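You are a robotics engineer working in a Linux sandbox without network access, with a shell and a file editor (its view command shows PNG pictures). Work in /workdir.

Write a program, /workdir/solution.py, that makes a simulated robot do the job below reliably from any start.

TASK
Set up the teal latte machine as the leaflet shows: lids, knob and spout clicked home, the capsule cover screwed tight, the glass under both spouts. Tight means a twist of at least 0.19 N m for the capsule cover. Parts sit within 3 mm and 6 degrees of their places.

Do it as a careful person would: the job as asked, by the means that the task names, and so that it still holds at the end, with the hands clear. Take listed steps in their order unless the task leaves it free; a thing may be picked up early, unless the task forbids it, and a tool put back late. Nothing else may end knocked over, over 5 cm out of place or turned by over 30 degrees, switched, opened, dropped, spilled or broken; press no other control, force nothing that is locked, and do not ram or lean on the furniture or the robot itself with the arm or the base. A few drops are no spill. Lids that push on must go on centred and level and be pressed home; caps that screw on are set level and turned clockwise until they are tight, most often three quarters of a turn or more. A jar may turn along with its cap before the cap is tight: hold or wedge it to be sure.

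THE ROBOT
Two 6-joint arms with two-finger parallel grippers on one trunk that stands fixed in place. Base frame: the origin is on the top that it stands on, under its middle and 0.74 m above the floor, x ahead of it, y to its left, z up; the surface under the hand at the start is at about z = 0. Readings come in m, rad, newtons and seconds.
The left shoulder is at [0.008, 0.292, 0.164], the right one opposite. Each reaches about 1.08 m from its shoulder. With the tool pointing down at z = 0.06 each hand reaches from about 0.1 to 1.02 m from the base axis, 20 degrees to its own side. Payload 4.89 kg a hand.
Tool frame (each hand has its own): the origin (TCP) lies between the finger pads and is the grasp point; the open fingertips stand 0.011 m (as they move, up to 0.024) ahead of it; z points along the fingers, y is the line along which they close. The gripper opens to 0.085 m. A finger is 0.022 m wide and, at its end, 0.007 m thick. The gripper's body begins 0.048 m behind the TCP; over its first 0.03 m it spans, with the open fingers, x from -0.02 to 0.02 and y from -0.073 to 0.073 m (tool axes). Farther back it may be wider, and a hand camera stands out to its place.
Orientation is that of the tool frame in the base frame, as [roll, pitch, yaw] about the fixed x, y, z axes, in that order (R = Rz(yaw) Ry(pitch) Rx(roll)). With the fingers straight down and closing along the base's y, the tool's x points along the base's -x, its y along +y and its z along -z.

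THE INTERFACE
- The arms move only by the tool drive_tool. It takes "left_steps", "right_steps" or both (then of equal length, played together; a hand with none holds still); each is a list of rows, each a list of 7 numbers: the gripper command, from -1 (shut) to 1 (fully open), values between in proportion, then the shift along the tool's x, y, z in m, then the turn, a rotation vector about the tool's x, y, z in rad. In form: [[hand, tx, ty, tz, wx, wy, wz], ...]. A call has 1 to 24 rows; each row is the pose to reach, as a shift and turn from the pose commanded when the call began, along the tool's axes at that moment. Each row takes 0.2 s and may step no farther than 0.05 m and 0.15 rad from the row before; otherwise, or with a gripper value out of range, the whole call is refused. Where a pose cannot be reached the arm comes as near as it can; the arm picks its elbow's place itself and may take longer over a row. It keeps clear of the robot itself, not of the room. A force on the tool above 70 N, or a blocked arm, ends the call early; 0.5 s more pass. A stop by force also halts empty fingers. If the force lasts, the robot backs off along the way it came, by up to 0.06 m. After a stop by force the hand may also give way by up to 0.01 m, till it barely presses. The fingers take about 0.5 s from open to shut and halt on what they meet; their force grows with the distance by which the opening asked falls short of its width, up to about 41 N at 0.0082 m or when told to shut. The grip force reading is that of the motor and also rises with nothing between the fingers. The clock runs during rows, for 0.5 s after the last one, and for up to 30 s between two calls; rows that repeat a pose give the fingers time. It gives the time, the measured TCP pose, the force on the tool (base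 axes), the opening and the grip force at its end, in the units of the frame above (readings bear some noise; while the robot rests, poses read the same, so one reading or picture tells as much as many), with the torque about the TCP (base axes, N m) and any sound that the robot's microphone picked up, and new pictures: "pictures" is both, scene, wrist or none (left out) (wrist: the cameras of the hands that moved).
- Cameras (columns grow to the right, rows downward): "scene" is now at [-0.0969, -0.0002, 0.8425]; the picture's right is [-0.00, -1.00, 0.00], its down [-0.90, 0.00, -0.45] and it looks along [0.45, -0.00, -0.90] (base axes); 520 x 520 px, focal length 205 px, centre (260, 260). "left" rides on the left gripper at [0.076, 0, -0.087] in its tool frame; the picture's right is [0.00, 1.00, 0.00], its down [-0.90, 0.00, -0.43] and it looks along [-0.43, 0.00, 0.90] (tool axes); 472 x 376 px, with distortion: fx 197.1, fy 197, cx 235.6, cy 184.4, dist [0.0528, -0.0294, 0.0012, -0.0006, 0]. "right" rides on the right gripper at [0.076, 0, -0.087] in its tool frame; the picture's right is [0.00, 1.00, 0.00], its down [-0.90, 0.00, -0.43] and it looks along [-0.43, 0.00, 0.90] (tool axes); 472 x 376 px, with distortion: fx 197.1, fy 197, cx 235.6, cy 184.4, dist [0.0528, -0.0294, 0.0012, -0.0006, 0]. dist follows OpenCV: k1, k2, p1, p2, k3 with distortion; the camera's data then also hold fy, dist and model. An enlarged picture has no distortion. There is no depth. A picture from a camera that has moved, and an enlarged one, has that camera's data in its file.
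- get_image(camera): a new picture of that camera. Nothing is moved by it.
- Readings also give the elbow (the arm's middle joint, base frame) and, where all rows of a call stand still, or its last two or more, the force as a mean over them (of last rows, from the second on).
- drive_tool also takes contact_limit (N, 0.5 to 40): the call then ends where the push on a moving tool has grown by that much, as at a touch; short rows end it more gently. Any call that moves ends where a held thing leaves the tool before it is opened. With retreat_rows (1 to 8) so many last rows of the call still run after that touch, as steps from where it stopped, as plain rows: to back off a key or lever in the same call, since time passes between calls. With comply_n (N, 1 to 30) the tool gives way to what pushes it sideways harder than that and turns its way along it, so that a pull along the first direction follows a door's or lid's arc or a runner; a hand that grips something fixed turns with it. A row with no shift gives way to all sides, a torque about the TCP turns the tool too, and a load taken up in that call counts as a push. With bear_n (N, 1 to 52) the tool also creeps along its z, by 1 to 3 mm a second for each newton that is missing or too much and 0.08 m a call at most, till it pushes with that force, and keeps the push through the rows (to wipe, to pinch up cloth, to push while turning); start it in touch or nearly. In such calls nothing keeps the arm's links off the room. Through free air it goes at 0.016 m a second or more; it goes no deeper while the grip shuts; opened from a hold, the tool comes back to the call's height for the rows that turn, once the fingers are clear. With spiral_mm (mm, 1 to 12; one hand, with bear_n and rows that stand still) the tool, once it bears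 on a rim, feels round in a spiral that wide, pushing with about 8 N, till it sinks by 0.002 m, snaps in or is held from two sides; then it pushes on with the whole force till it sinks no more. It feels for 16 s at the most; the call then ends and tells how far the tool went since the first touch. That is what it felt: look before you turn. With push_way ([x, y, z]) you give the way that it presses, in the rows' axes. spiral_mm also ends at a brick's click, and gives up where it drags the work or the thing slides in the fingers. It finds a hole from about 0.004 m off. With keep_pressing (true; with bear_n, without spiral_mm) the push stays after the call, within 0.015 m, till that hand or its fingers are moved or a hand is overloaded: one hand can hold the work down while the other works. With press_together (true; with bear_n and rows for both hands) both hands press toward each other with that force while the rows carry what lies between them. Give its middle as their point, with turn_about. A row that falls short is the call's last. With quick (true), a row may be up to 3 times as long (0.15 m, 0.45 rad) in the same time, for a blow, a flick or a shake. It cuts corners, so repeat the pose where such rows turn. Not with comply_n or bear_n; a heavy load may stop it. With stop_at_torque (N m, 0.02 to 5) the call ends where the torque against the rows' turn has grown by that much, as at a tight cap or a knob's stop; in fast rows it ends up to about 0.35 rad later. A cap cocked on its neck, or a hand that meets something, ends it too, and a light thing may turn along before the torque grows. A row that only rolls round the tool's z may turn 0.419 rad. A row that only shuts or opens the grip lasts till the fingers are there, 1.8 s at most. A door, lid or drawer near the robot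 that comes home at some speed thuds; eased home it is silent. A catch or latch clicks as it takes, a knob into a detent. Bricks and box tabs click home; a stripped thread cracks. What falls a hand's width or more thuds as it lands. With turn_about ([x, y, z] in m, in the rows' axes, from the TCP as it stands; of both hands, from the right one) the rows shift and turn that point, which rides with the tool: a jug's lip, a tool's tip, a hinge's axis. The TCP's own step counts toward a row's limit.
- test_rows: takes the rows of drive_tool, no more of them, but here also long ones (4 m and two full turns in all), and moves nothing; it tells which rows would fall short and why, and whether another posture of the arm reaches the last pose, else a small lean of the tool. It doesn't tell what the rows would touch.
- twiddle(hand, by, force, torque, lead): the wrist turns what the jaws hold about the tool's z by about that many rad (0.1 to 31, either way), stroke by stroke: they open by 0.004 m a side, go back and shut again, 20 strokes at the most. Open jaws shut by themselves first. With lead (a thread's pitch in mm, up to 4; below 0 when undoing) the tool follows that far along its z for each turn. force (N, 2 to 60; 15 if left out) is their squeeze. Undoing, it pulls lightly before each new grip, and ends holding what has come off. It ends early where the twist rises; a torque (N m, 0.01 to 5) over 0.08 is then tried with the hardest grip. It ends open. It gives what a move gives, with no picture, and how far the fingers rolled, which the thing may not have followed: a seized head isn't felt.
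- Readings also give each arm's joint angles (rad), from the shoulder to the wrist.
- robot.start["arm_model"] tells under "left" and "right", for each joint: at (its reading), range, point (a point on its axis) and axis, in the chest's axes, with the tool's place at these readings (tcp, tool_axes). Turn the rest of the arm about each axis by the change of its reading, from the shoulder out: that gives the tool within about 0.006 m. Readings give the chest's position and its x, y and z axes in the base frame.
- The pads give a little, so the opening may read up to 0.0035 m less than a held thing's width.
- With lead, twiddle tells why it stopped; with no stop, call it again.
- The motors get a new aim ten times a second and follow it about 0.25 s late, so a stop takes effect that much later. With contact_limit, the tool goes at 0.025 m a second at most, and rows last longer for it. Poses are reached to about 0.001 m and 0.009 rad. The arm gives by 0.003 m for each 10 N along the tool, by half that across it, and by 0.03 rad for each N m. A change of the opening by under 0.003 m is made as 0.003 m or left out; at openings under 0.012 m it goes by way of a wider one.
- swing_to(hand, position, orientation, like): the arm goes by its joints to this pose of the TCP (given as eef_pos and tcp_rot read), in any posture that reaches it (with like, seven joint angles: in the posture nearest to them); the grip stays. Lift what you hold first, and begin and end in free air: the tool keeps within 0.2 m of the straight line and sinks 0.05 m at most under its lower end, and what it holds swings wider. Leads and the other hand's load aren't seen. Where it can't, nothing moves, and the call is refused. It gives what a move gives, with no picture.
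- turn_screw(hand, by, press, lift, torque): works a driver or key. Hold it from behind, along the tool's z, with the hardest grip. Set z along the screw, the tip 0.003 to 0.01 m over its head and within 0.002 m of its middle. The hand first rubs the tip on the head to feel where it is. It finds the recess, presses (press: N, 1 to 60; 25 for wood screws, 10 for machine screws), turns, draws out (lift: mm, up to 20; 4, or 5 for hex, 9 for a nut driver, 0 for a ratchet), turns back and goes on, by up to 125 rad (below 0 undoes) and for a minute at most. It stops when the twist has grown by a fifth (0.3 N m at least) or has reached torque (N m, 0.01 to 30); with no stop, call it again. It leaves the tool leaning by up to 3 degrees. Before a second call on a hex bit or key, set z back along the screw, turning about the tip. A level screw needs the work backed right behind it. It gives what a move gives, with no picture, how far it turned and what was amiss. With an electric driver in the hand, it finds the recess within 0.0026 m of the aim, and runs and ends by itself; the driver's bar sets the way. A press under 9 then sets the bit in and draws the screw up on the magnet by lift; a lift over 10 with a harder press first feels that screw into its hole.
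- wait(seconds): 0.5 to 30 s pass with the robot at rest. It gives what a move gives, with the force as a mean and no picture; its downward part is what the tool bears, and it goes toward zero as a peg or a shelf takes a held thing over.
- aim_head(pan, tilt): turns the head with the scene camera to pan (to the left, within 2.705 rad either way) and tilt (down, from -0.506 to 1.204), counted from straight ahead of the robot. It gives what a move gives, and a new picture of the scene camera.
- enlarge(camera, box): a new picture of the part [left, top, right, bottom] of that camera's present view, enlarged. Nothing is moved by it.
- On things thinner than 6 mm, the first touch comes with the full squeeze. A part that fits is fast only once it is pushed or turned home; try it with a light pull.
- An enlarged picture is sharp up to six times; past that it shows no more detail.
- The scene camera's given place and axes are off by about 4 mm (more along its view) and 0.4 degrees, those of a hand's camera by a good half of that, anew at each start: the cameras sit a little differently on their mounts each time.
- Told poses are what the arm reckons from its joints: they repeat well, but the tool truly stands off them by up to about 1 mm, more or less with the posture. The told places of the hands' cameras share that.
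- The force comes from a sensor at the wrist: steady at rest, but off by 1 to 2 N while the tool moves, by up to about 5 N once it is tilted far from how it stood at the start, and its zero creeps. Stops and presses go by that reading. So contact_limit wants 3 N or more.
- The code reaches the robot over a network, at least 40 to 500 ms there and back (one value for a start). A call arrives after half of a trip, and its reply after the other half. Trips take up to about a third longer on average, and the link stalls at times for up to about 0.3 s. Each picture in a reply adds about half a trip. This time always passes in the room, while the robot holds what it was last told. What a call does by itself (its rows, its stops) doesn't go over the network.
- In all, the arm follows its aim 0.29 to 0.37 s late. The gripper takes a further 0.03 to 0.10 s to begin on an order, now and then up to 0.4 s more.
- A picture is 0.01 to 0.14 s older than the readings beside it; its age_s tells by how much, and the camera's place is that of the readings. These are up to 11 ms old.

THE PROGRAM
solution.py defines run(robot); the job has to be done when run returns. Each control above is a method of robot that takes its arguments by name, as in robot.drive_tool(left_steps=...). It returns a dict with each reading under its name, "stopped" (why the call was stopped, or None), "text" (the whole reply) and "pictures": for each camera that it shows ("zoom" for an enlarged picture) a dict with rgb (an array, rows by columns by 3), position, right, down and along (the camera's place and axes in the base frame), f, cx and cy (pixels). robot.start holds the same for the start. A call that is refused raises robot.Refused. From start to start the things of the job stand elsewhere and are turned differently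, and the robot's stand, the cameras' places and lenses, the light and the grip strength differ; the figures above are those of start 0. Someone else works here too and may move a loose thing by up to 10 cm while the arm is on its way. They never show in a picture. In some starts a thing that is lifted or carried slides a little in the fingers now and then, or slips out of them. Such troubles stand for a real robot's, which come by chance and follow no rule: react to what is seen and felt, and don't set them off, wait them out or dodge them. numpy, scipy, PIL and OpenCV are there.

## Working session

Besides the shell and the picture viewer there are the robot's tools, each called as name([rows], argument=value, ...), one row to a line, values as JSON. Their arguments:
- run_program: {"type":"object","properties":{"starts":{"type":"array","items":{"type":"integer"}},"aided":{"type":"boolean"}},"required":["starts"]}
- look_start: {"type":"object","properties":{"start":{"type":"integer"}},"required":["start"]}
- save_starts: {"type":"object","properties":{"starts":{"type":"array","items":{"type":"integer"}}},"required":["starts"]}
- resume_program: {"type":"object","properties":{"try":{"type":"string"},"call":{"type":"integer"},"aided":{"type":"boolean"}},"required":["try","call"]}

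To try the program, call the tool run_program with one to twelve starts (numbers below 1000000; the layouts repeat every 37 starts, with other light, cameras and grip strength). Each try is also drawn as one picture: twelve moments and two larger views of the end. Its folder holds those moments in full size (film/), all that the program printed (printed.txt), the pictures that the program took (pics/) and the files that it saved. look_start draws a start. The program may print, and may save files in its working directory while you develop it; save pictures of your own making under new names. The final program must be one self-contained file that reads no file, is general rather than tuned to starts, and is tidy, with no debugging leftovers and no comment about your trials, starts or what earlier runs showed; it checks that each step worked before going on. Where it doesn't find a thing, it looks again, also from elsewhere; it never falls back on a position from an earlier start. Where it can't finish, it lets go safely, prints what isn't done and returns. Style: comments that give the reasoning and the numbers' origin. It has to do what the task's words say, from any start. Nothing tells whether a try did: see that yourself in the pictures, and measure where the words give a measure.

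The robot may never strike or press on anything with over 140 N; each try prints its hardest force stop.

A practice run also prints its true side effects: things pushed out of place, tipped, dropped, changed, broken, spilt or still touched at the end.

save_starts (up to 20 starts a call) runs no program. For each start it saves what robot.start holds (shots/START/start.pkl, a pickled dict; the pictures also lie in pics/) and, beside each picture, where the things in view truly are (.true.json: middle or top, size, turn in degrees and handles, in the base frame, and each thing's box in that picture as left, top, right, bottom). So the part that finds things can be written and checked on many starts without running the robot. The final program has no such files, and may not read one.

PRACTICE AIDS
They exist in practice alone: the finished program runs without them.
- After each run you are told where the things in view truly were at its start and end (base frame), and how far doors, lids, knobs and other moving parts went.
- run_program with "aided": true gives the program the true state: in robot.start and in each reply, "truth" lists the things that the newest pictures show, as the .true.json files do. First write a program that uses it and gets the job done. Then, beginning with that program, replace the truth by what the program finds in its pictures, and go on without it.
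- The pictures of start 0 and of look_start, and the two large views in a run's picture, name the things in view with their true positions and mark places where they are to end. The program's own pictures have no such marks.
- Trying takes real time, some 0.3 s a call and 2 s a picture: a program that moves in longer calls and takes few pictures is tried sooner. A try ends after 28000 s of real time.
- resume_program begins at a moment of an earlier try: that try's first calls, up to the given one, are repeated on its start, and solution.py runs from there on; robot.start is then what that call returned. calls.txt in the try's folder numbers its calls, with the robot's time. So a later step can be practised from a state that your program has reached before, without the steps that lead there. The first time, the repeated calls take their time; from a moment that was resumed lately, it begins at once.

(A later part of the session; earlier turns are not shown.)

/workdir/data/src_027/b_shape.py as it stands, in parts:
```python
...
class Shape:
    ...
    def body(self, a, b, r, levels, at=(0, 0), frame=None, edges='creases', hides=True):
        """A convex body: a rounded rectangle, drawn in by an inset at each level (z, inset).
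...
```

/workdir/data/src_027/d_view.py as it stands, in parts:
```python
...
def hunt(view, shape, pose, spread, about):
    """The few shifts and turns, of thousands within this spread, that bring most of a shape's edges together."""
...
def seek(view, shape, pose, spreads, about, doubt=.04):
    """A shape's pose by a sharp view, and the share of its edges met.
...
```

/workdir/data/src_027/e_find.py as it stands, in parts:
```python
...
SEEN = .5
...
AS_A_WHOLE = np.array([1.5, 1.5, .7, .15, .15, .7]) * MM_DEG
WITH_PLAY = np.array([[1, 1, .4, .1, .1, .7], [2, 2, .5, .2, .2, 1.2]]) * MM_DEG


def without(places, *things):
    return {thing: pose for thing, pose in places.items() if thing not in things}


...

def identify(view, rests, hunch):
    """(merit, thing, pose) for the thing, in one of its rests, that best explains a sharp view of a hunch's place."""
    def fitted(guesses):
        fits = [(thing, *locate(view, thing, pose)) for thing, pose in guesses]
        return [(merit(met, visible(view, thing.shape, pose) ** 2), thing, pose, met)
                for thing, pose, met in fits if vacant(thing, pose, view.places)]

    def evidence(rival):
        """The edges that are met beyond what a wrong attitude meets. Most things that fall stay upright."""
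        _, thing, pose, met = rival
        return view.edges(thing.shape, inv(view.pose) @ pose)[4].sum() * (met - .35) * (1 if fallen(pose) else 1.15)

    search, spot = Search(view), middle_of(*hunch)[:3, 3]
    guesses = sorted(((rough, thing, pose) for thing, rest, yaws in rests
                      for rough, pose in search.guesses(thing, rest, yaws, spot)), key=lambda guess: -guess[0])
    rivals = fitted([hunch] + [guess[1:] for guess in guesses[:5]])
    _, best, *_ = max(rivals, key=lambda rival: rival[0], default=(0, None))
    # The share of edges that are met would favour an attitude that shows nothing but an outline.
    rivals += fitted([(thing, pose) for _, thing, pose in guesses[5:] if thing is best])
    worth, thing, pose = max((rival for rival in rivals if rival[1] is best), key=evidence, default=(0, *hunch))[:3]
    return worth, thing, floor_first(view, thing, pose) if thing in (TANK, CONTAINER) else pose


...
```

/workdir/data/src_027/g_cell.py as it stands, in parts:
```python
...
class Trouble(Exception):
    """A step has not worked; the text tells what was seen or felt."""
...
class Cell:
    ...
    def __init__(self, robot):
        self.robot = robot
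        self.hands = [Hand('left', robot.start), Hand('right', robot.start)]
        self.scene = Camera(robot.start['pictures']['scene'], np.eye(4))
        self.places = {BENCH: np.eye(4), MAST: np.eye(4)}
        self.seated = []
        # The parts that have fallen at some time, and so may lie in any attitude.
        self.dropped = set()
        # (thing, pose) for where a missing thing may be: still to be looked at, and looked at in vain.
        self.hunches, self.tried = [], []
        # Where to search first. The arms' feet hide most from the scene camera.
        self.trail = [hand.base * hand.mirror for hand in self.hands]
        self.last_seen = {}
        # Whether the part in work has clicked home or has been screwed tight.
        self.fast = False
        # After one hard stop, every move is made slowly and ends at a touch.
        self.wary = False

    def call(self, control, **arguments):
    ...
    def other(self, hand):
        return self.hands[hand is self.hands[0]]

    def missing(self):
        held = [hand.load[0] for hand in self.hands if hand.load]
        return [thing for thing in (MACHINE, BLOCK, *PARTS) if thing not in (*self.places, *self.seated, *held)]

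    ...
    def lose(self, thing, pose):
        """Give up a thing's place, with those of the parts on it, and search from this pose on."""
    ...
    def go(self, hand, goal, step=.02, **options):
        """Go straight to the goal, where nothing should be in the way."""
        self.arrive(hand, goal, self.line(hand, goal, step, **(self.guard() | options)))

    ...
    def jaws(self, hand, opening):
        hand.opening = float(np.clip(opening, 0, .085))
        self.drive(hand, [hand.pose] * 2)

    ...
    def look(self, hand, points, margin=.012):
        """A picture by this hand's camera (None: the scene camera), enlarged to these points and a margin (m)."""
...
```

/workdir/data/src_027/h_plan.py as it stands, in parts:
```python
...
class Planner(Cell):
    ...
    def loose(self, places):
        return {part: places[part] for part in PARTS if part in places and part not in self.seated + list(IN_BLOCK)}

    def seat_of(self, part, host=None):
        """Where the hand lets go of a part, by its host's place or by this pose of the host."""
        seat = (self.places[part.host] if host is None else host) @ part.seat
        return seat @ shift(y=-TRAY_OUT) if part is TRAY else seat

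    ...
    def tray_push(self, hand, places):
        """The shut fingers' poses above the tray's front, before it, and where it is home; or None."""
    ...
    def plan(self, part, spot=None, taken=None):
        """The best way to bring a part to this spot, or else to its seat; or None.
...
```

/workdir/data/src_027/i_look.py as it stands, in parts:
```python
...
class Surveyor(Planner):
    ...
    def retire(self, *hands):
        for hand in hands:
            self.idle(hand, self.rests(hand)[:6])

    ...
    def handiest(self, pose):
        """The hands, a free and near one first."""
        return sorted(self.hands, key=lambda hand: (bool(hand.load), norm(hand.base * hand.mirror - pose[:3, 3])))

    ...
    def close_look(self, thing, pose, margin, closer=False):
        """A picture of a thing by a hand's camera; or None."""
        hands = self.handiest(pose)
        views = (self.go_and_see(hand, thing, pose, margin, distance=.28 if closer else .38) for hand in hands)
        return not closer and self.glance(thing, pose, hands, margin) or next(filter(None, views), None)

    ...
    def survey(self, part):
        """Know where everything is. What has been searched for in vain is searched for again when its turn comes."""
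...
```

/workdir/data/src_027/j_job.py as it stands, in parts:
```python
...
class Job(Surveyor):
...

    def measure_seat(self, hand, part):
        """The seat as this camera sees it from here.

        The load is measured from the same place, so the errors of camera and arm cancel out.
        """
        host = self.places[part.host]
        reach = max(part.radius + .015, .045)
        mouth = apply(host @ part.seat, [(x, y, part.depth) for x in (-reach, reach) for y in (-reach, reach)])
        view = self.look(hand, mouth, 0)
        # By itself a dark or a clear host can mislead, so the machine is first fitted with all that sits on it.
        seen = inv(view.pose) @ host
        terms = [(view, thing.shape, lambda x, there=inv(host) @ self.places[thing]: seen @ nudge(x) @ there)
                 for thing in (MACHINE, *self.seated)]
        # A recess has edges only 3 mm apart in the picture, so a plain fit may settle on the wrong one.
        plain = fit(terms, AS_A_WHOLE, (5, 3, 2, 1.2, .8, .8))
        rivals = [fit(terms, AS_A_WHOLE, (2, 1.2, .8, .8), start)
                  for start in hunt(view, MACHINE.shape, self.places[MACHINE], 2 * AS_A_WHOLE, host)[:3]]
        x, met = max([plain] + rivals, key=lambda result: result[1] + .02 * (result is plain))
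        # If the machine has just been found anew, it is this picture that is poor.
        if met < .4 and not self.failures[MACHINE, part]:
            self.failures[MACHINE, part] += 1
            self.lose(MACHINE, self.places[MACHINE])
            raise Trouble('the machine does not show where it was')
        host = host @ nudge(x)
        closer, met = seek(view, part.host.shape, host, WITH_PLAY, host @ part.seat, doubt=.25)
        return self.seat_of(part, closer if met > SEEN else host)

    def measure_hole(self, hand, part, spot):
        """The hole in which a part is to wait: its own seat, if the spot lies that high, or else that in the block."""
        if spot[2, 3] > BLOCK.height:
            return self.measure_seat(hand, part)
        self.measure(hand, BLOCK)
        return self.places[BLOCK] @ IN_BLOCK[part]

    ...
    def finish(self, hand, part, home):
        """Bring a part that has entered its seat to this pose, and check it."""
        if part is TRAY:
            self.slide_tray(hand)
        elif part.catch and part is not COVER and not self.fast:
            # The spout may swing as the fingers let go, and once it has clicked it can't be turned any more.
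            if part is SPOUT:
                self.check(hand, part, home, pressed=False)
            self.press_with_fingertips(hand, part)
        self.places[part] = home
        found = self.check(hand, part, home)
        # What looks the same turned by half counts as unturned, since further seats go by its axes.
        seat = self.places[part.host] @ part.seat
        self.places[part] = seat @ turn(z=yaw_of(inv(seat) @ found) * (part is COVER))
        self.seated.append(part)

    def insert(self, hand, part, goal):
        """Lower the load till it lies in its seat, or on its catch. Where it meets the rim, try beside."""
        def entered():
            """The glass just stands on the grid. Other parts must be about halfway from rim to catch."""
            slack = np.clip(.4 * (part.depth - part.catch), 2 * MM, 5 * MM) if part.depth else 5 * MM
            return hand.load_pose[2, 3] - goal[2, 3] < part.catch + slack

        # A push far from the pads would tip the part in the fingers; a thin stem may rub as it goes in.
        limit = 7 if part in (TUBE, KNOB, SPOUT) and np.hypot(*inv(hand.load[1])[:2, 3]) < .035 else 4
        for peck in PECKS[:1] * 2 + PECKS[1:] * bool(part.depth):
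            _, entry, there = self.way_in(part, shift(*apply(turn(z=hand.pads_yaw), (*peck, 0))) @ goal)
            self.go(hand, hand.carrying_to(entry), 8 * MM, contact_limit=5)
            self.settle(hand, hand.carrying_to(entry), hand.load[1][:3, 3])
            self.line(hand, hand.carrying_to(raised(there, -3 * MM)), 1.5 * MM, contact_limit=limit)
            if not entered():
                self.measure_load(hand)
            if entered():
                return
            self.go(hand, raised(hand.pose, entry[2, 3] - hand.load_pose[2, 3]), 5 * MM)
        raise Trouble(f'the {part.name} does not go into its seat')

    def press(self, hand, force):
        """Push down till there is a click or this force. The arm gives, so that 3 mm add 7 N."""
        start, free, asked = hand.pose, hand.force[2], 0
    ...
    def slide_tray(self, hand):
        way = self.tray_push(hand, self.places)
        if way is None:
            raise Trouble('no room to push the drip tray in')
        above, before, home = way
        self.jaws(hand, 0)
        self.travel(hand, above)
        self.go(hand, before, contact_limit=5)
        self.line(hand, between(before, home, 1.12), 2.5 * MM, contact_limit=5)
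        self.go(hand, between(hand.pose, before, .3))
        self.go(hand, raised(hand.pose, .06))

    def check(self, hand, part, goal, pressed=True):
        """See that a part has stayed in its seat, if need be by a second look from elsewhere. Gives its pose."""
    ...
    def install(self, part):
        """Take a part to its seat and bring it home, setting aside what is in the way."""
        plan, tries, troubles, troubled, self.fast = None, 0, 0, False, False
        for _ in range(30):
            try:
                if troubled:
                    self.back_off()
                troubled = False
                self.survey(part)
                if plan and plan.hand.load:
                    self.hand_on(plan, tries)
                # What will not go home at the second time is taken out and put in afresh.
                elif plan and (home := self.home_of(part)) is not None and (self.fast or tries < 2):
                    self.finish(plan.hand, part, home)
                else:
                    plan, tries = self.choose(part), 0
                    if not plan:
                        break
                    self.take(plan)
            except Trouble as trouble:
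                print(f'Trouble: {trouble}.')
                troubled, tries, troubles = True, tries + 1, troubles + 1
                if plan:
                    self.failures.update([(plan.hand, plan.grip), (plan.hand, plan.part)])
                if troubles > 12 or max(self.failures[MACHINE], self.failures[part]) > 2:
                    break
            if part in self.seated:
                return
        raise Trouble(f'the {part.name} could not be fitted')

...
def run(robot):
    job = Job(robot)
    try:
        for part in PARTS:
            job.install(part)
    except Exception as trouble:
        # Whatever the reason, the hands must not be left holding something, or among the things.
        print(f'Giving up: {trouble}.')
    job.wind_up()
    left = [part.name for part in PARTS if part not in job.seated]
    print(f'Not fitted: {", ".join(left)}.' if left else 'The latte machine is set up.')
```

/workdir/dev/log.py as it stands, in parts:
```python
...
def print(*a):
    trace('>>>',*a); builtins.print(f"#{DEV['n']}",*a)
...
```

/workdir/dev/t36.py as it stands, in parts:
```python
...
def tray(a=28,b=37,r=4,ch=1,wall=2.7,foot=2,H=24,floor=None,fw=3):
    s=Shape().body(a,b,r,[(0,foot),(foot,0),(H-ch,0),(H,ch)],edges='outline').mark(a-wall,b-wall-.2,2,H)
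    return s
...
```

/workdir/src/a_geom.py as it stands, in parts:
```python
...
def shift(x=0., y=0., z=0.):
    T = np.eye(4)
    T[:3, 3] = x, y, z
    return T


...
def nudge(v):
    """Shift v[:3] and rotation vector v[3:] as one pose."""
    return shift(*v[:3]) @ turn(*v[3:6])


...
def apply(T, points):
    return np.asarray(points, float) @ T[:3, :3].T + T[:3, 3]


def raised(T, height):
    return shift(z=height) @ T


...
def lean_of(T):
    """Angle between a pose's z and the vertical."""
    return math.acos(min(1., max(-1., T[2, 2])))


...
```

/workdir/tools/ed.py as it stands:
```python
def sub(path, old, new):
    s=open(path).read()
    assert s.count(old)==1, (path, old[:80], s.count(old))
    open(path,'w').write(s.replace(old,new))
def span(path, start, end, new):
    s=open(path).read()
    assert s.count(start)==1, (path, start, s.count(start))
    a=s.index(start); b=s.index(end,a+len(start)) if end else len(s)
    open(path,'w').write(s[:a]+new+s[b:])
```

resume_program(try="027_start304", call=429, aided=true)

```text
start 304: the program ran to its end; ended at 1003 s after 45 calls; force stops 0; side effects: lm head is still touched; picture: runs/031_start304/film.png
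truly, at the start (base frame, m): teal latte machine middle [0.306, -0.015, 0.092], turned -88.0 degrees; small drip tray middle [0.204, 0.197, 0.012], turned -115.0 degrees; drip grid middle [0.402, 0.263, 0.007], turned -13.0 degrees; tall water tank middle [0.308, 0.213, 0.07], turned -75.0 degrees; purple coffee capsule middle [0.171, 0.033, 0.013], turned 124.0 degrees; short milk container middle [0.064, -0.163, 0.048], turned -138.0 degrees; suction tube middle [0.213, -0.319, 0.069], turned -84.0 degrees; latte glass middle [0.164, 0.296, 0.038], turned 147.0 degrees; water tank lid middle [0.388, 0.396, 0.013], turned -138.0 degrees; capsule cover middle [0.065, 0.089, 0.023], turned -151.0 degrees; frothing lid middle [0.32, -0.34, 0.015], turned -113.0 degrees; froth knob middle [0.429, -0.283, 0.011], turned 117.0 degrees; milk spout middle [0.206, -0.247, 0.038], turned -84.0 degrees; leaflet middle [0.519, -0.027, 0.233], turned -89.0 degrees; letter d middle [0.343, -0.496, 0.038], turned -90.0 degrees; letter e middle [0.343, -0.542, 0.038], turned -90.0 degrees
truly, at the end (base frame, m): teal latte machine middle [0.306, -0.015, 0.092], turned -88.0 degrees; small drip tray middle [0.261, -0.019, 0.02], turned -89.0 degrees; drip grid middle [0.261, -0.02, 0.033], turned 92.0 degrees; tall water tank middle [0.324, 0.076, 0.082], turned -88.0 degrees; short milk container middle [0.264, -0.112, 0.06], turned 91.0 degrees; suction tube middle [0.213, -0.319, 0.069], turned -84.0 degrees; latte glass middle [0.164, 0.296, 0.038], turned 147.0 degrees; water tank lid middle [0.324, 0.076, 0.159], turned 92.0 degrees; capsule cover middle [0.331, -0.018, 0.198], turned -25.0 degrees; frothing lid middle [0.264, -0.112, 0.116], turned -89.0 degrees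; froth knob middle [0.429, -0.283, 0.011], turned 117.0 degrees; milk spout middle [0.206, -0.247, 0.038], turned -84.0 degrees; drying block middle [0.209, -0.273, 0.018], turned -84.0 degrees; leaflet middle [0.519, -0.027, 0.233], turned -89.0 degrees; letter d middle [0.343, -0.496, 0.038], turned -90.0 degrees; letter e middle [0.343, -0.542, 0.038], turned -90.0 degrees
3, 21.4] [0.25, 0.23, 0.14] False None
960.8 [0.2643, -0.1111, 0.1305] [-0.3, 0.1, 0.3] [0.06, 0.11, 0.1] False None
2 {'machine': [306, -15, 92], 'tray': [261, -20, 20], 'grid': [261, -20, 33], 'container': [264, -112, 60], 'lid': [264, -112, 116]}
963.1 [0.2643, -0.1111, 0.1305] [-1.1, 1.4, 6.9] [0.12, 0.13, 0.11] False None
965.0 [0.2643, -0.1111, 0.1304] [-2.0, 2.9, 14.2] [0.19, 0.18, 0.12] False None
966.9 [0.2644, -0.1112, 0.1304] [-2.9, 4.7, 21.3] [0.24, 0.23, 0.14] False None
969.1 [0.2643, -0.111, 0.1305] [-0.1, -0.3, 0.2] [0.09, 0.09, 0.11] False None
3 {'machine': [306, -15, 92], 'tray': [261, -19, 20], 'grid': [261, -20, 33], 'container': [264, -112, 60], 'lid': [264, -112, 116]}
971.4 [0.2642, -0.1111, 0.1305] [-0.6, 1.2, 7.0] [0.13, 0.17, 0.1] False None
973.3 [0.2643, -0.1111, 0.1304] [-1.6, 2.7, 14.1] [0.21, 0.2, 0.11] False None
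975.2 [0.2644, -0.1112, 0.1304] [-3.0, 4.5, 21.4] [0.25, 0.18, 0.14] False None
977.5 [0.2643, -0.1111, 0.1305] [-0.1, -0.5, 0.3] [0.1, 0.09, 0.1] False None
4 {'machine': [306, -15, 92], 'tray': [261, -19, 20], 'grid': [261, -20, 33], 'container': [264, -112, 60], 'lid': [264, -112, 116]}
979.7 [0.2643, -0.1111, 0.1305] [-0.8, 1.4, 7.1] [0.1, 0.12, 0.09] False None
981.6 [0.2643, -0.1111, 0.1304] [-1.9, 2.9, 14.1] [0.17, 0.15, 0.1] False None
983.5 [0.2644, -0.1112, 0.1304] [-2.9, 4.6, 21.4] [0.24, 0.2, 0.14] False None
985.8 [0.2643, -0.1111, 0.1305] [0.1, -0.6, 0.1] [0.11, 0.11, 0.1] False None
5 {'machine': [306, -15, 92], 'tray': [261, -19, 20], 'grid': [261, -20, 33], 'container': [264, -112, 60], 'lid': [264, -112, 116]}
988.0 [0.2643, -0.1111, 0.1304] [-0.7, 1.0, 7.1] [0.15, 0.15, 0.09] False None
989.9 [0.2643, -0.1111, 0.1304] [-1.7, 2.9, 14.3] [0.18, 0.18, 0.1] False None
991.8 [0.2644, -0.1112, 0.1304] [-2.7, 4.4, 21.6] [0.26, 0.23, 0.14] False None
994.1 [0.2643, -0.1111, 0.1305] [0.1, -0.5, -0.1] [0.11, 0.12, 0.1] False None
6 {'machine': [306, -15, 92], 'tray': [261, -19, 20], 'grid': [261, -20, 33], 'container': [264, -112, 60], 'lid': [264, -112, 116]}
996.4 [0.2643, -0.1111, 0.1304] [-0.7, 1.4, 7.2] [0.11, 0.14, 0.09] False None
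998.2 [0.2643, -0.1112, 0.1304] [-1.7, 2.8, 14.2] [0.19, 0.18, 0.11] False None
1000.1 [0.2644, -0.1112, 0.1304] [-2.7, 4.5, 21.6] [0.25, 0.23, 0.14] False None
1002.4 [0.2643, -0.1111, 0.1305] [-0.3, -0.4, -0.2] [0.08, 0.05, 0.1] False None
7 {'machine': [306, -15, 92], 'tray': [261, -19, 20], 'grid': [261, -20, 33], 'container': [264, -112, 60], 'lid': [264, -112, 116]}
```

```bash
cd /workdir && head -8 runs/031_start304/printed.txt; cat > solution.py <<'EOF'
import numpy as np
def run(robot):
    print('|'.join(l for l in robot.start['text'].split('\n') if not l.startswith(('right','chest','head','left_j','left_el','left j'))))
    r=robot.get_image(camera='scene')
    T={t['name']:t for t in r.get('truth') or []}
    print({k.split()[-1]:(np.round(np.array(T[k]['centre'])*1e3,1).tolist(),T[k].get('tilt')) for k in ('teal latte machine','small drip tray','drip grid','short milk container','frothing lid') if k in T})
EOF
```

```text
930.2 [0.2638, -0.1113, 0.1317] [-0.1, 0.9, 6.9] [0.04, 0.12, 0.01] False None
932.1 [0.2641, -0.1116, 0.1315] [-0.9, 2.7, 14.0] [0.09, 0.15, 0.01] False None
934.0 [0.264, -0.1112, 0.1304] [-1.6, 3.9, 18.5] [0.23, 0.27, 0.04] True None
935.9 [0.264, -0.1111, 0.1306] [0.6, -0.6, 0.2] [0.07, 0.12, 0.04] False None
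relief {'machine': [306, -15, 92], 'tray': [261, -20, 20], 'grid': [261, -20, 33], 'container': [264, -112, 60], 'lid': [264, -112, 116]}
938.1 [0.2641, -0.1111, 0.1305] [-0.4, 1.0, 7.0] [0.13, 0.14, 0.03] False None
940.0 [0.2642, -0.1112, 0.1305] [-1.3, 2.7, 14.5] [0.17, 0.21, 0.05] False None
941.9 [0.2643, -0.1112, 0.1304] [-2.4, 4.5, 21.8] [0.21, 0.22, 0.08] False None
```

resume_program(try="027_start304", call=432, aided=true)

```text
start 304: the program ran to its end; ended at 934 s after 1 calls; force stops 0; side effects: lm head is still touched; picture: runs/032_start304/film.png
truly, at the start (base frame, m): teal latte machine middle [0.306, -0.015, 0.092], turned -88.0 degrees; small drip tray middle [0.204, 0.197, 0.012], turned -115.0 degrees; drip grid middle [0.402, 0.263, 0.007], turned -13.0 degrees; tall water tank middle [0.308, 0.213, 0.07], turned -75.0 degrees; purple coffee capsule middle [0.171, 0.033, 0.013], turned 124.0 degrees; short milk container middle [0.064, -0.163, 0.048], turned -138.0 degrees; suction tube middle [0.213, -0.319, 0.069], turned -84.0 degrees; latte glass middle [0.164, 0.296, 0.038], turned 147.0 degrees; water tank lid middle [0.388, 0.396, 0.013], turned -138.0 degrees; capsule cover middle [0.065, 0.089, 0.023], turned -151.0 degrees; frothing lid middle [0.32, -0.34, 0.015], turned -113.0 degrees; froth knob middle [0.429, -0.283, 0.011], turned 117.0 degrees; milk spout middle [0.206, -0.247, 0.038], turned -84.0 degrees; leaflet middle [0.519, -0.027, 0.233], turned -89.0 degrees; letter d middle [0.343, -0.496, 0.038], turned -90.0 degrees; letter e middle [0.343, -0.542, 0.038], turned -90.0 degrees
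truly, at the end (base frame, m): teal latte machine middle [0.306, -0.015, 0.092], turned -88.0 degrees; small drip tray middle [0.255, -0.02, 0.02], turned -88.0 degrees; drip grid middle [0.254, -0.02, 0.033], turned 92.0 degrees; tall water tank middle [0.324, 0.076, 0.082], turned -88.0 degrees; short milk container middle [0.264, -0.112, 0.059], turned 91.0 degrees; suction tube middle [0.213, -0.319, 0.069], turned -84.0 degrees; latte glass middle [0.164, 0.296, 0.038], turned 147.0 degrees; water tank lid middle [0.324, 0.076, 0.159], turned 92.0 degrees; capsule cover middle [0.331, -0.018, 0.198], turned -25.0 degrees; frothing lid middle [0.264, -0.112, 0.116], turned -89.0 degrees; froth knob middle [0.429, -0.283, 0.011], turned 117.0 degrees; milk spout middle [0.206, -0.247, 0.038], turned -84.0 degrees; drying block middle [0.209, -0.273, 0.018], turned -84.0 degrees; leaflet middle [0.519, -0.027, 0.233], turned -89.0 degrees; letter d middle [0.343, -0.496, 0.038], turned -90.0 degrees; letter e middle [0.343, -0.542, 0.038], turned -90.0 degrees
time: 934.0|left_eef_pos: [0.2641, -0.1116, 0.1306]|left_tcp_rot: [3.138, 0.004, 1.592]|left_contact_force: [-1.9, 4.4, 17.6]|left_mean force: [-1.71, 4.27, 17.4]|left_moment: [0.14, 0.24, 0.04]|left_gripper_width: 0.0547|left_finger_force: 31.6|heard: snap
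{'machine': ([306.0, -15.0, 92.0], 0), 'tray': ([255.0, -20.0, 20.0], 0), 'grid': ([254.0, -20.0, 33.0], 0), 'container': ([264.0, -112.0, 59.0], 0), 'lid': ([264.0, -112.0, 116.0], 0)}
```

```bash
cd /workdir && sed -n 18,300p src/h_plan.py
```

```text
                   (75, 0, .6))])


def opened(width):
    return min(.085, width + 2 * PLAY)


def chain(corners, count):
    """Poses along the straight lines between these."""
    return [corners[0]] + [between(a, b, k / count) for a, b in zip(corners, corners[1:]) for k in range(1, count + 1)]


def hover(part, pose, tool):
    """The tool above its grip on a part, with the fingertips 35 mm higher than the part."""
    tool = pose @ tool
    # The way down runs along the pads, which stand aslant on a part that leans.
    way = UP - tool[2, 1] * tool[:3, 1]
    height = part.shape.heights(pose)[1] + .035 - apply(tool, (0, 0, fingertip(.085)))[2]
    return shift(*way * height / way[2]) @ tool


def backed(tool):
    """The tool drawn back so far that its fingers are clear of what they held."""
    return tool @ shift(z=-.05)


class Planner(Cell):
    """Works out which hand takes a part, how, and what has to make way first."""

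    def __init__(self, robot):
        super().__init__(robot)
        self.failures = Counter()

    def loose(self, places):
        return {part: places[part] for part in PARTS if part in places and part not in self.seated + list(IN_BLOCK)}

    def seat_of(self, part, host=None):
        """Where the hand lets go of a part, by its host's place or by this pose of the host."""
        seat = (self.places[part.host] if host is None else host) @ part.seat
        return seat @ shift(y=-TRAY_OUT) if part is TRAY else seat

    def way_in(self, part, goal):
        """A part's poses on its way to a goal: where it is looked at, just before it enters, and there."""
        def off(front, height):
            return shift(*self.places.get(MACHINE, goal)[:3, :3] @ (0, -front, height)) @ goal

        if on_bench(part, goal):
            return [raised(goal, .04), raised(goal, 4 * MM), goal]
        if part is GLASS:
            # It slides in from the front, sinking as it goes: the milk spout passes only 5 mm over its rim.
            return [off(.08, 4.5 * MM), off(0, 2 * MM), goal]
        # The hand is too tall to lift the grid straight over the tray, under the machine's head.
        return [off(.02 * (part is GRID), part.depth + .035), off(0, part.depth + 3 * MM), goal]

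    def tray_push(self, hand, places):
        """The shut fingers' poses above the tray's front, before it, and where it is home; or None."""
        machine, fingers = self.places[MACHINE], hand_balls(0)[0]
        ways = []
        for lean, spin in itertools.product((12, 22), (0, 45, -45, 90, -90)):
            tool = tool_at((3 * MM, 0, .018), 90 * DEG, lean * DEG, 0) @ turn(z=spin * DEG)
            middles = apply(tool, fingers[:, :3])
            foremost = (middles[:, 1] + fingers[:, 3])[middles[:, 2] < .032].max()
            ways.append([machine @ shift(0, -.082 - foremost - front, height) @ tool
                         for front, height in ((TRAY_OUT + 6 * MM, .05), (TRAY_OUT + 6 * MM, 0), (0, 0))])
        space = Space(hand, without(places, TRAY), self.other(hand), None)
        gaps = space.line_gaps([chain(way, 3) for way in ways], 0)
        return ways[gaps.argmax()] if gaps.max() > 3 * MM else None

    def fingertip_press(self, hand, part):
        """The shut fingers' poses above a part's top and on it; or None."""
        top, ways = apply(self.places[part], (0, 0, part.height)), []
        for tilt, yaw in itertools.product((0, 12, -12, 25, -25), range(0, 360, 30)):
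            # A tilted hand presses with the lower corner of its pads, 11 mm off their middle.
            tool = tool_at(top, yaw * DEG, tilt * DEG, 0) @ shift(x=-11 * MM * np.sign(tilt))
            ways.append([raised(tool, .03), tool])
        gaps = Space(hand, without(self.places, part), self.other(hand), self.other(hand).joints).line_gaps(ways, 0)
        costs = np.arange(len(ways)) // 12 + .2 * np.abs(hand.solve([way[0] for way in ways]) - hand.joints).sum(1)
        costs = np.where(gaps > 3 * MM, costs + .01 / np.maximum(gaps, 1e-4), np.inf)
        return ways[costs.argmin()] if np.isfinite(costs.min()) else None

    def rests(self, hand):
        """The postures in which this arm may idle, its present one first."""
        rests = RESTS[self.space(hand, beside=False).gaps(RESTS, .085, hand.load) > .012]
        return sorted(rests, key=lambda rest: np.abs(rest - hand.joints).max() > .05) or [hand.joints]

    def options(self, part, pose, grips, places, line):
        """For each hand and each grip that has room along line(tool): the cost, the part's turn, and the line.

        'pose' is where the part is when it is taken or let go.
        """
        spaces = {hand: Space(hand, without(places, part), self.other(hand), None) for hand in self.hands}
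        # The fingers come from above, and they close level on a part that has fallen flat.
        out, slope = {}, .1 if fallen(pose) and lies_flat(part, pose) else .6
        for grip in grips:
            rises = [(pose @ spin @ grip.tool)[2] for spin in part.turns]
            spins = [spin for spin, rise in zip(part.turns, rises) if rise[2] < -.3 and abs(rise[1]) < slope]
            lines = [line(spin @ grip.tool) for spin in spins]
            for hand in self.hands if lines else ():
                gaps = spaces[hand].line_gaps(lines, opened(grip.width))
                pan, _, elbow, _, _, roll = hand.solve([poses[-1] for poses in lines]).T
                strain = (.15 * np.abs(roll) + 3 * np.maximum(np.abs(elbow - 1.7) - .7, 0)
                          + 1.5 * np.maximum(pan - .8, 0))
                costs = np.where(gaps > 2.5 * MM, .02 / np.maximum(gaps, 1e-4) + strain, np.inf)
                best = costs.argmin()
                if np.isfinite(costs[best]):
                    out[hand, grip] = costs[best], spins[best], lines[best]
        return out

    def takes(self, part, places):
        pose = places[part]
        return self.options(part, pose, part.fallen_grips if fallen(pose) else part.grips, places,
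                            lambda tool: chain([hover(part, pose, tool), pose @ tool], 3))

    def puts(self, part, goal, places, takes):
        """The options for bringing a part to a goal, among these pairs of a hand and a grip."""
        way = chain(self.way_in(part, goal), 3)
        hulls = np.array([apply(pose, part.shape.hull) for pose in way])
        if clearance(hulls, self.loose(without(places, part))).min() < 4 * MM:
            return {}
        if not on_bench(part, goal):
            # The cover is turned about the tool's axis, and a push across that axis bends the wrist.
            steepest = 0 if part is COVER else 15 if part.catch and part not in IN_BLOCK else 90
            hands = [hand for hand in self.hands if part is not TRAY or self.tray_push(hand, places)]
            takes = [(hand, grip) for hand, grip in takes if hand in hands and grip.tilt <= steepest]
        out = self.options(part, goal, dict.fromkeys(grip for _, grip in takes), places,
                           lambda tool: [pose @ tool for pose in way] + [backed(goal @ tool)])
        return {pair: out[pair] for pair in takes if pair in out}

    def plan(self, part, spot=None, taken=None):
        """The best way to bring a part to this spot, or else to its seat; or None.

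        It is taken from its place, unless it has been taken by an earlier plan.
        """
        goal = self.seat_of(part) if spot is None else spot
        takes = ({(taken.hand, taken.grip): (0, taken.tool @ inv(taken.grip.tool), [taken.hand.pose])} if taken
                 else self.takes(part, self.places))
        plans, beside = [], {}
        for (hand, grip), put in self.puts(part, goal, self.places, takes).items():
            if hand not in beside:
                other = self.other(hand)
                beside[hand] = [(rest, Space(hand, {}, other, rest)) for rest in self.rests(other)]
            take = takes[hand, grip]
            cost = take[0] + put[0] + grip.cost + self.failures[hand, grip] ** 2 + self.failures[hand, part]
            joints = hand.solve(take[2] + put[2])
            clear = ((order, rest) for order, (rest, space) in enumerate(beside[hand])
                     if space.gaps(joints, .085).min() > 5 * MM)
            plans += [Plan(cost + .3 * order, part, hand, rest, grip, take[1] @ grip.tool, spot, put[1] @ inv(take[1]))
                      for order, rest in itertools.islice(clear, 2)]
        feasible = []
        for plan in sorted(plans, key=lambda plan: plan.cost)[:8]:
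            hand = plan.hand
            above, entry = hand.solve([takes[hand, plan.grip][2][0],
                                       self.way_in(part, goal @ plan.spin)[0] @ plan.tool])
            there, back = (Space(hand, places, self.other(hand), plan.rest)
                           for places in (self.places, without(self.places, part)))
            way = back.route(above, entry, plan.grip.width, (part, inv(plan.tool)))
            if way is not None and (taken or there.route(hand.joints, above, .085) is not None):
                # A load that slips from high up may land anyhow, so 0.1 m of height count like 15 degrees of tilt.
                heights = carried(hand.links(way)[0], inv(plan.tool)[None, :3, 3])[..., 2]
                feasible.append(plan._replace(cost=plan.cost + 10 * heights.max()))
            if len(feasible) > 3:
                break
        return min(feasible, key=lambda plan: plan.cost, default=None)

    def spots(self, part, here, rest):
        """Poses in which a part may wait on the bench in this rest, the roomiest and those nearest to 'here' first."""
        if part in IN_BLOCK and not fallen(rest):
            # It can't stand, but in a hole. In its own, with its arm swung past the knob, the spout has most room.
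            for yaw in (140, 133, 147) if part is SPOUT and part.host in self.seated else ():
                yield raised(self.seat_of(part), part.catch) @ turn(z=yaw * DEG)
            for yaw in range(0, 360, 45) if BLOCK in self.places else ():
                yield self.places[BLOCK] @ shift(*IN_BLOCK[part][:3, 3]) @ turn(z=yaw * DEG)
            return
        radius = np.hypot(*apply(rest, part.shape.hull)[:, :2].T).max()
        points = np.array([(x, y, .01) for x in np.arange(.1, .53, .02) for y in np.arange(-.44, .47, .02)])
        room = clearance(points, without(self.places, part, BENCH)) - radius
        for hand in self.hands:
            # The shoulder sweeps 0.22 m round the arm's foot.
            room = np.minimum(room, np.hypot(*(points - hand.base * hand.mirror)[:, :2].T) - .2 - radius / 2)
        # The lane in front of the bay stays free for the tray, the grid and the glass.
        machine = self.places.get(MACHINE, np.eye(4))
        u, v = apply(inv(machine), points)[:, :2].T
        room = np.minimum(room, np.maximum(np.abs(u) - .06, -v - .17) - radius)
        away = np.hypot(*(points - here[:3, 3])[:, :2].T)
        merit = np.minimum(room, .07) - .04 * away
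        yaws = (0, 90, 45, -45, 180, -90, 135, -135)[:8 if fallen(rest) else 4 if len(part.turns) < 3 else 1]
        for _ in range(8):
            best = points[merit.argmax()]
            if room[merit.argmax()] < .015:
                return
            for yaw in yaws:
                yield standing(*best[:2], yaw_of(machine) + yaw * DEG) @ rest
            merit[np.hypot(*(points - best)[:, :2].T) < .07] = -1

    def aside(self, part, helps, rest=np.eye(4)):
        """A plan that sets a loose part down on a free spot where it helps; or None."""
        takes = self.takes(part, self.places)
        for spot in self.spots(part, self.places[part], rest) if takes else ():
            if self.puts(part, spot, self.places, takes) and helps({**self.places, part: spot}):
                if plan := self.plan(part, spot):
                    return plan
        return None

    def parking(self, hand):
        """A pose on the bench at which this hand can set down what it holds; or None."""
        part, held = hand.load[0], (hand, Grip(inv(hand.load[1]), hand.width, 0, 0))
        # If it fits none of its rests, it is let down as it hangs from upright fingers.
        hanging = turn(y=math.pi) @ hand.load[1]
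        hanging = raised(hanging, max(-part.shape.heights(hanging)[0], fingertip(hand.width)))
        for rest in [np.eye(4), *(rest for rest, _ in part.falls), hanging]:
            for spot in self.spots(part, hand.load_pose, rest):
                for _, spin, _ in self.puts(part, spot, self.places, [held]).values():
                    if self.route(hand, hand.solve(hand.carrying_to(self.way_in(part, spot @ spin)[0]))[0]) is not None:
                        return spot @ spin
        return None

    def reaches(self, part, goal, places):
        """Whether one grip serves both to take a part and to bring it to a goal."""
        return bool(self.puts(part, goal, places, self.takes(part, places)))

    def supposing(self, places):
        supposed = copy.copy(self)
        supposed.places = places
        return supposed

    def righting(self, part, twice=True):
        """A plan that turns a fallen part towards its feet, or else lays it where that can be done; or None."""
        def onward(places):
            return self.supposing(places).plan(part) or self.supposing(places).righting(part, False)

        lean = lean_of(self.places[part])
        for rest in sorted([np.eye(4)] + [rest for rest, _ in part.falls], key=lean_of):
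            if lean_of(rest) < lean - .1:
                plan = self.aside(part, bool, rest)
            else:
                plan = twice and lean_of(rest) < max(lean, 90 * DEG) + .1 and self.aside(part, onward, rest)
            if plan:
                return plan
        return None

    def detour(self, part):
        """A plan for a move to a free spot that brings this part nearer to its seat; or None.

        The part itself may wait there, turned for a better grip, or what stands in its way.
        """
        goal = self.seat_of(part)

        def direct(places):
            return self.reaches(part, goal, places)

        def by_a_spot(places):
            return bool(self.takes(part, places)
                        and self.puts(part, goal, places, list(itertools.product(self.hands, part.grips))))

        movable = not fallen(self.places[part]) and part not in IN_BLOCK and by_a_spot(self.places)
        if fallen(self.places[part]):
            plan = self.righting(part)
        else:
            plan = movable and self.aside(part, lambda places: self.supposing(places).plan(part))
        if plan:
            return plan
        # What is in the way shows when the loose parts are put back, the farthest first, on a bare bench.
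        loose = self.loose(without(self.places, part))
        places, blocking = without(self.places, *loose), []
        works = direct if direct(places) else by_a_spot
        ends = np.array([self.places[part][:2, 3], goal[:2, 3]])
        nearest = sorted(loose, key=lambda other: np.hypot(*(ends - loose[other][:2, 3]).T).min())
        for other in nearest[::-1] if works(places) else ():
            if works({**places, other: loose[other]}):
                places[other] = loose[other]
            else:
                blocking.insert(0, other)
        # If those are hemmed in themselves, their neighbours go first.
        for other in blocking + [other for other in nearest[:4] if blocking and other not in blocking]:
            if plan := self.aside(other, lambda after: works({**places, other: after[other]})):
                return plan
        # Else it is at least brought to where there are more ways to take it.
        ways = len(self.takes(part, self.places))
        return self.aside(part, lambda after: len(self.takes(part, after)) > ways + 1) if movable else None
```

```bash
cd /workdir && cat > /tmp/fix3.py <<'EOF'
import sys; sys.path.insert(0,'tools')
from ed import *
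sub('src/e_find.py','''WITH_PLAY = np.array([[1, 1, .4, .1, .1, .7], [2, 2, .5, .2, .2, 1.2]]) * MM_DEG
''','''WITH_PLAY = np.array([[1, 1, .4, .1, .1, .7], [2, 2, .5, .2, .2, 1.2]]) * MM_DEG
# The grid in its tray, or with one side 6 mm up on the tray's rim.
JOLTED = np.array([[2, 2, 1.5, 2.5, 2.5, 2], [5, 5, 3, 5, 5, 6]]) * MM_DEG
''')
sub('src/e_find.py','''def identify(view, rests, hunch):
''','''def as_a_whole(view, places, about):
    """Fit the machine, with the parts at these places, as one body that carries the pose 'about'.

    Gives that pose, and the share of the edges met. By itself a dark or a clear part can mislead.
    """
    seen = inv(view.pose) @ about
    terms = [(view, thing.shape, lambda x, there=inv(about) @ pose: seen @ nudge(x) @ there)
             for thing, pose in places.items()]
    # A recess has edges only 3 mm apart in the picture, so a plain fit may settle on the wrong one.
    plain = fit(terms, AS_A_WHOLE, (5, 3, 2, 1.2, .8, .8))
    rivals = [fit(terms, AS_A_WHOLE, (2, 1.2, .8, .8), start)
              for start in hunt(view, MACHINE.shape, places[MACHINE], 2 * AS_A_WHOLE, about)[:3]]
    x, met = max([plain] + rivals, key=lambda result: result[1] + .02 * (result is plain))
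    return about @ nudge(x), met


def identify(view, rests, hunch):
''')
span('src/j_job.py','''        # By itself a dark or a clear host can mislead''','''        closer, met = seek(view, part.host.shape''','''        host = self.close_in(view, self.seated, host, part)
''')
EOF
cat tools/ed.py
```

```text
def sub(path, old, new):
    s=open(path).read()
    assert s.count(old)==1, (path, old[:80], s.count(old))
    open(path,'w').write(s.replace(old,new))
def span(path, start, end, new):
    s=open(path).read()
    assert s.count(start)==1, (path, start, s.count(start))
    a=s.index(start); b=s.index(end,a+len(start)) if end else len(s)
    open(path,'w').write(s[:a]+new+s[b:])
```

```bash
cd /workdir && grep -c "TRUTH MOVED teal" runs/02[145]*/trace.txt | grep -v ":0"; cat > /tmp/fix3.py <<'EOF'
import sys; sys.path.insert(0,'tools')
from ed import *
sub('src/e_find.py','''WITH_PLAY = np.array([[1, 1, .4, .1, .1, .7], [2, 2, .5, .2, .2, 1.2]]) * MM_DEG
''','''WITH_PLAY = np.array([[1, 1, .4, .1, .1, .7], [2, 2, .5, .2, .2, 1.2]]) * MM_DEG
# The grid after a jolt: in its tray, or with one side 6 mm up on the tray's rim.
JOLTED = np.array([[2, 2, 1.5, 2.5, 2.5, 2], [5, 5, 3, 5, 5, 6]]) * MM_DEG
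''')
span('src/j_job.py','''    def measure_seat(self, hand, part):''','''    def measure_hole(''','''    def close_in(self, view, parts, pose):
        """Put a pose on the machine right by fitting the machine and these parts on it, as one body."""
        seen = inv(view.pose) @ pose
        terms = [(view, thing.shape, lambda x, there=inv(pose) @ self.places[thing]: seen @ nudge(x) @ there)
                 for thing in (MACHINE, *parts)]
        # A recess has edges only 3 mm apart in the picture, so a plain fit may settle on the wrong one.
        plain = fit(terms, AS_A_WHOLE, (5, 3, 2, 1.2, .8, .8))
        rivals = [fit(terms, AS_A_WHOLE, (2, 1.2, .8, .8), start)
                  for start in hunt(view, MACHINE.shape, self.places[MACHINE], 2 * AS_A_WHOLE, pose)[:3]]
        x, met = max([plain] + rivals, key=lambda result: result[1] + .02 * (result is plain))
        # If the machine has been found anew in this very step, it is this picture that is poor.
        if met < .4 and not self.failures[MACHINE, len(self.seated)]:
            self.failures[MACHINE, len(self.seated)] += 1
            self.lose(MACHINE, self.places[MACHINE])
            raise Trouble('the machine does not show where it was')
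        return pose @ nudge(x)

    def measure_seat(self, hand, part):
        """The seat as this camera sees it from here.

        The load is measured from the same place, so the errors of camera and arm cancel out.
        """
        host = self.places[part.host]
        reach = max(part.radius + .015, .045)
        mouth = apply(host @ part.seat, [(x, y, part.depth) for x in (-reach, reach) for y in (-reach, reach)])
        view = self.look(hand, mouth, 0)
        # By itself a dark or a clear host can mislead.
        host = self.close_in(view, self.seated, host)
        closer, met = seek(view, part.host.shape, host, WITH_PLAY, host @ part.seat, doubt=.25)
        return self.seat_of(part, closer if met > SEEN else host)

    def measure_grid(self):
        """The grid's pose in the frame of its place, by a close look at it and the machine; and its edges met."""
        home = self.places[GRID]
        view = self.close_look(GRID, home, .03, closer=True)
        if not view:
            raise Trouble('no hand gets a view of the drip grid')
        home = self.close_in(view, [part for part in self.seated if part not in (TRAY, GRID)], home)
        # The tray can only slide outwards. The grid's slots repeat every 9.5 mm.
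        found, met = max((seek(view, GRID.shape, home @ shift(y=-out), JOLTED, home @ shift(0, -out, .01))
                          for out in (0, .0095, .019)), key=lambda result: result[1])
        return inv(home) @ found, met

''')
sub('src/j_job.py','''        self.seated.append(part)

''','''        self.seated.append(part)
        self.shaken = bool(part.catch)

    def put_right(self):
        """A click can jolt the tray and the grid, which lie loose. Push the tray back; else the grid counts as out."""
        for pushed in (False, True):
            off, met = self.measure_grid()
            # The grid has 1 mm of play in the tray, so at 2 mm the tray may be at the limit.
            if (met > SEEN and np.abs(off[:2, 3]).max() < (2.5 if pushed else 2) * MM
                    and off[2, 3] < 1.5 * MM and lean_of(off) < 2.5 * DEG):
                break
            if pushed:
                print('Trouble: the drip grid has come out of the tray.')
                self.seated.remove(GRID)
                self.places[GRID] = self.places[GRID] @ off
                if met < SEEN:
                    self.dropped.add(GRID)
                    self.lose(GRID, self.places[GRID])
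            else:
                hand = max(self.handiest(self.places[TRAY]), key=lambda hand: bool(self.tray_push(hand, self.places)))
                self.retire(self.other(hand))
                self.slide_tray(hand)
        self.shaken = False

''')
sub('src/j_job.py','''        self.go(hand, raised(hand.pose, .06))
''','''        self.go(hand, raised(hand.pose, .06))
        self.jaws(hand, .085)
''')
sub('src/j_job.py','''                self.survey(part)
                if plan and plan.hand.load:
''','''                self.survey(part)
                if self.shaken:
                    self.put_right()
                    if GRID not in self.seated:
                        return
                if plan and plan.hand.load:
''')
sub('src/j_job.py','''        """Take a part to its seat and bring it home, setting aside what is in the way."""
''','''        """Take a part to its seat and bring it home, setting aside what is in the way.

        If the grid turns out to have left its place, that comes first, and this part is left for later.
        """
''')
sub('src/j_job.py','''        for part in PARTS:
            job.install(part)
''','''        while job.unfitted():
            job.install(job.unfitted()[0])
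''')
sub('src/j_job.py','''    left = [part.name for part in PARTS if part not in job.seated]
    print(f'Not fitted: {", ".join(left)}.' if left else 'The latte machine is set up.')''',
'''    left = ', '.join(part.name for part in job.unfitted())
    print(f'Not fitted: {left}.' if left else 'The latte machine is set up.')''')
sub('src/g_cell.py','''    def missing(self):
''','''    def unfitted(self):
        return [part for part in PARTS if part not in self.seated]

    def missing(self):
''')
sub('src/g_cell.py','''        self.fast = False
''','''        self.fast = False
        # Whether the machine has had a jolt since the parts that lie loose on it were last seen.
        self.shaken = False
''')
sub('src/h_plan.py','''without(places, TRAY), self.other(hand), None)''','''without(places, TRAY, *{GRID} & {*self.seated}), self.other(hand), None)''')
EOF
python3 /tmp/fix3.py; awk 'length>120 {print FILENAME": "FNR": "$0}' src/*.py; sed -n 95,232p src/f_arm.py
```

```text
runs/021_start17/trace.txt:1


def ball_gaps(middles, radii, others, other_radii):
    """The least gap between two sets of balls, for each row."""
    squares = ((middles ** 2).sum(-1)[..., None] + (others ** 2).sum(-1)[..., None, :]
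               - 2 * middles @ np.swapaxes(others, -1, -2))
    return (np.sqrt(np.maximum(squares, 0)) - radii[:, None] - other_radii).min((-1, -2))


def small_steps(postures):
    return np.vstack([np.linspace(a, b, 2 + int(np.abs(b - a).max() / .025)) for a, b in zip(postures, postures[1:])])


class Space:
    """The room that one arm has, among the things at their places and beside the other arm."""
    FAR = .05

    def __init__(self, arm, places, other, other_joints):
        """With other_joints None, the other arm counts only with its fixed column."""
        self.arm = arm
        self.blocks = blocks_of(places)
        poses, links = other.links(np.zeros(6) if other_joints is None else other_joints)
        body = hand_balls(.085)[1]
        count = 3 if other_joints is None else None
        self.other = np.vstack([links[0], carried(poses, body)[0], poses[0, :3, 3]])[:count]
        # The robot itself refuses to come close to its other arm.
        self.other_radii = np.r_[other.RADII, body[:, 3], .055][:count] + .02
        # The shoulder sweeps low round the column. No way leads past a tall thing that stands there.
        swings = np.arange(-100, 101) * .025
        shoulders = arm.links(np.outer(arm.joints[0] + swings, (1, 0, 0, 0, 0, 0)))[1][:, 3:6]
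        gaps = (clearance(shoulders, places) - arm.BULK[3:6]).min(1)
        blocked = swings[gaps < min(6 * MM, gaps[100] - MM)]
        self.pans = arm.joints[0] + np.r_[blocked[blocked < 0].max(initial=-9), blocked[blocked > 0].min(initial=9)]

    def gaps(self, joints, width, load=None, landing=False):
        """The least free distance (FAR at the most, -1 out of reach) in each posture.

        load is (part, its pose in the tool). In landing, the fingers may come down close to
        what lies under them.
        """
        joints = np.reshape(joints, (-1, 6))
        gaps = np.full(len(joints), -1.)
        valid = np.isfinite(joints).all(1) & (joints[:, 0] > self.pans[0]) & (joints[:, 0] < self.pans[1])
        if not valid.any():
            return gaps
        poses, links = self.arm.links(joints[valid])
        fingers, body = hand_balls(round(width, 3))
        if load:
            hull = apply(load[1], load[0].shape.hull)
            fingers = np.vstack([fingers, np.c_[hull, np.full(len(hull), 2 * MM)]])
        groups = [(links[:, 6:], self.arm.BULK[6:] + self.arm.margin, False),
                  (carried(poses, body), body[:, 3], False), (carried(poses, fingers), fingers[:, 3], landing)]
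        least = np.minimum(self.FAR, ball_gaps(links[:, 6:], self.arm.RADII[6:] + 4 * MM, self.other, self.other_radii))
        for middles, radii, lands in groups:
            centre, lowest = middles.mean(1), (middles[..., 2] - radii).min(1)
            extent = (np.linalg.norm(middles - centre[:, None], axis=2) + radii).max(1)
            for frame, size in self.blocks:
                rows = block_gaps(centre, frame, size) - extent < least
                if lands:
                    rows &= lowest < frame[2, 3] + np.abs(frame[2, :3]) @ size[:3] - MM
                if rows.any():
                    least[rows] = np.minimum(least[rows], (block_gaps(middles[rows], frame, size) - radii).min(1))
        for middles, radii, _ in groups[1:]:
            least = np.minimum(least, ball_gaps(middles, radii, self.other, self.other_radii))
            least = np.minimum(least, ball_gaps(middles, radii, links[:, :20], self.arm.RADII[:20] + .01))
        folded = ball_gaps(links[:, 22:], self.arm.RADII[22:], links[:, :12], self.arm.RADII[:12] + .022)
        gaps[valid] = np.minimum(least, folded)
        return gaps

    def line_gaps(self, lines, width):
        """The least gap along each of these chains of tool poses, which lead to a part or away from it."""
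        joints = self.arm.solve(lines).reshape(len(lines), -1, 6)
        # A jump of a joint means that the wrist would have to unwind on the way.
        joints[~(np.abs(np.diff(joints, axis=1)).max((1, 2), initial=0) < 1)] = np.nan
        return self.gaps(joints, width, landing=True).reshape(len(lines), -1).min(1)

    def route(self, start, goal, width, load=None, floor=0., patience=200):
        """Joint angles, in small steps, of a free way between two postures; or None.

        The lowest way straight over the things, and over the floor, comes first: a load that
        slips then falls least far.
        """
        ends = np.array([start, goal])
        tight = self.gaps(ends, width, load) - 1.5 * MM
        if not np.isfinite(ends).all() or tight[1] < -1.5 * MM:
            return None
        poses = self.arm.links(ends)[0]

        def free(postures):
            """Away from its ends a way keeps 20 mm clear of everything."""
            away = np.linalg.norm(self.arm.links(postures)[0][:, None, :3, 3] - poses[:, :3, 3], axis=2)
            needed = np.minimum(.02, (tight + .1 * np.maximum(away - .03, 0)).min(1))
            return self.gaps(postures, width, load) >= needed

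        def climb(end, height):
            """The postures up from one end; a tilted hand may first draw back from under something."""
            pose = poses[end]
            rise = max(0, height - pose[2, 3]) * UP
            back = -.05 * unit(pose[:3, 2] * (1, 1, 0)) + min(.02, rise[2]) * UP
            for first in (rise / 4, back):
                way = np.vstack([ends[end], self.arm.solve([shift(*first + (rise - first[2] * UP) * k / 3) @ pose
                                                            for k in range(4)])])
                if np.isfinite(way).all() and free(small_steps(way)).all():
                    return way
            return ends[end:end + 1]

        for height in np.arange(max(floor, poses[:, 2, 3].min()), .56, .04):
            way = small_steps([*climb(0, height), *climb(1, height)[::-1]])
            if free(way[::4]).all() and free(way).all():
                return way
        return self.roam([list(climb(end, .3)) for end in (0, 1)], free, patience)

    def roam(self, stems, free, patience):
        """Grow a tree of free ways from each stem, towards chance postures, till the two meet."""
        trees = [[stem[:k + 1] for k in range(len(stem))] for stem in stems]

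        def grow(tree, target):
            way = min(tree, key=lambda way: norm((way[-1] - target) * (1, 1, 1, .5, .5, .2)))
            steps = small_steps([way[-1], target])
            count = int(np.argmin(np.r_[free(steps), False]))
            if count == len(steps) or count > 4:
                tree.append(way + [steps[-1 if count == len(steps) else count - 3]])
            return count == len(steps)

        for attempt in range(patience):
            stray = CHANCE.normal(0, (.4, .35, .45, .25, .25, .6))
            # The wrist makes up for shoulder and elbow, so that the hand stays about as level as it is.
            stray[3] += stray[1] + stray[2]
            target = stems[0][-1] + (stems[1][-1] - stems[0][-1]) * CHANCE.uniform() + stray
            first, second = trees[::1 if attempt % 2 else -1]
            grow(first, np.clip(target, self.arm.LOW + .1, self.arm.HIGH - .1))
            if grow(second, first[-1][-1]):
                way, kept = trees[0][-1] + trees[1][-1][::-1], [0]
                while kept[-1] < len(way) - 1:
                    kept.append(next(k for k in range(len(way) - 1, kept[-1], -1)
                                     if k == kept[-1] + 1 or free(small_steps([way[kept[-1]], way[k]])).all()))
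                return small_steps([way[k] for k in kept])
        return None
```

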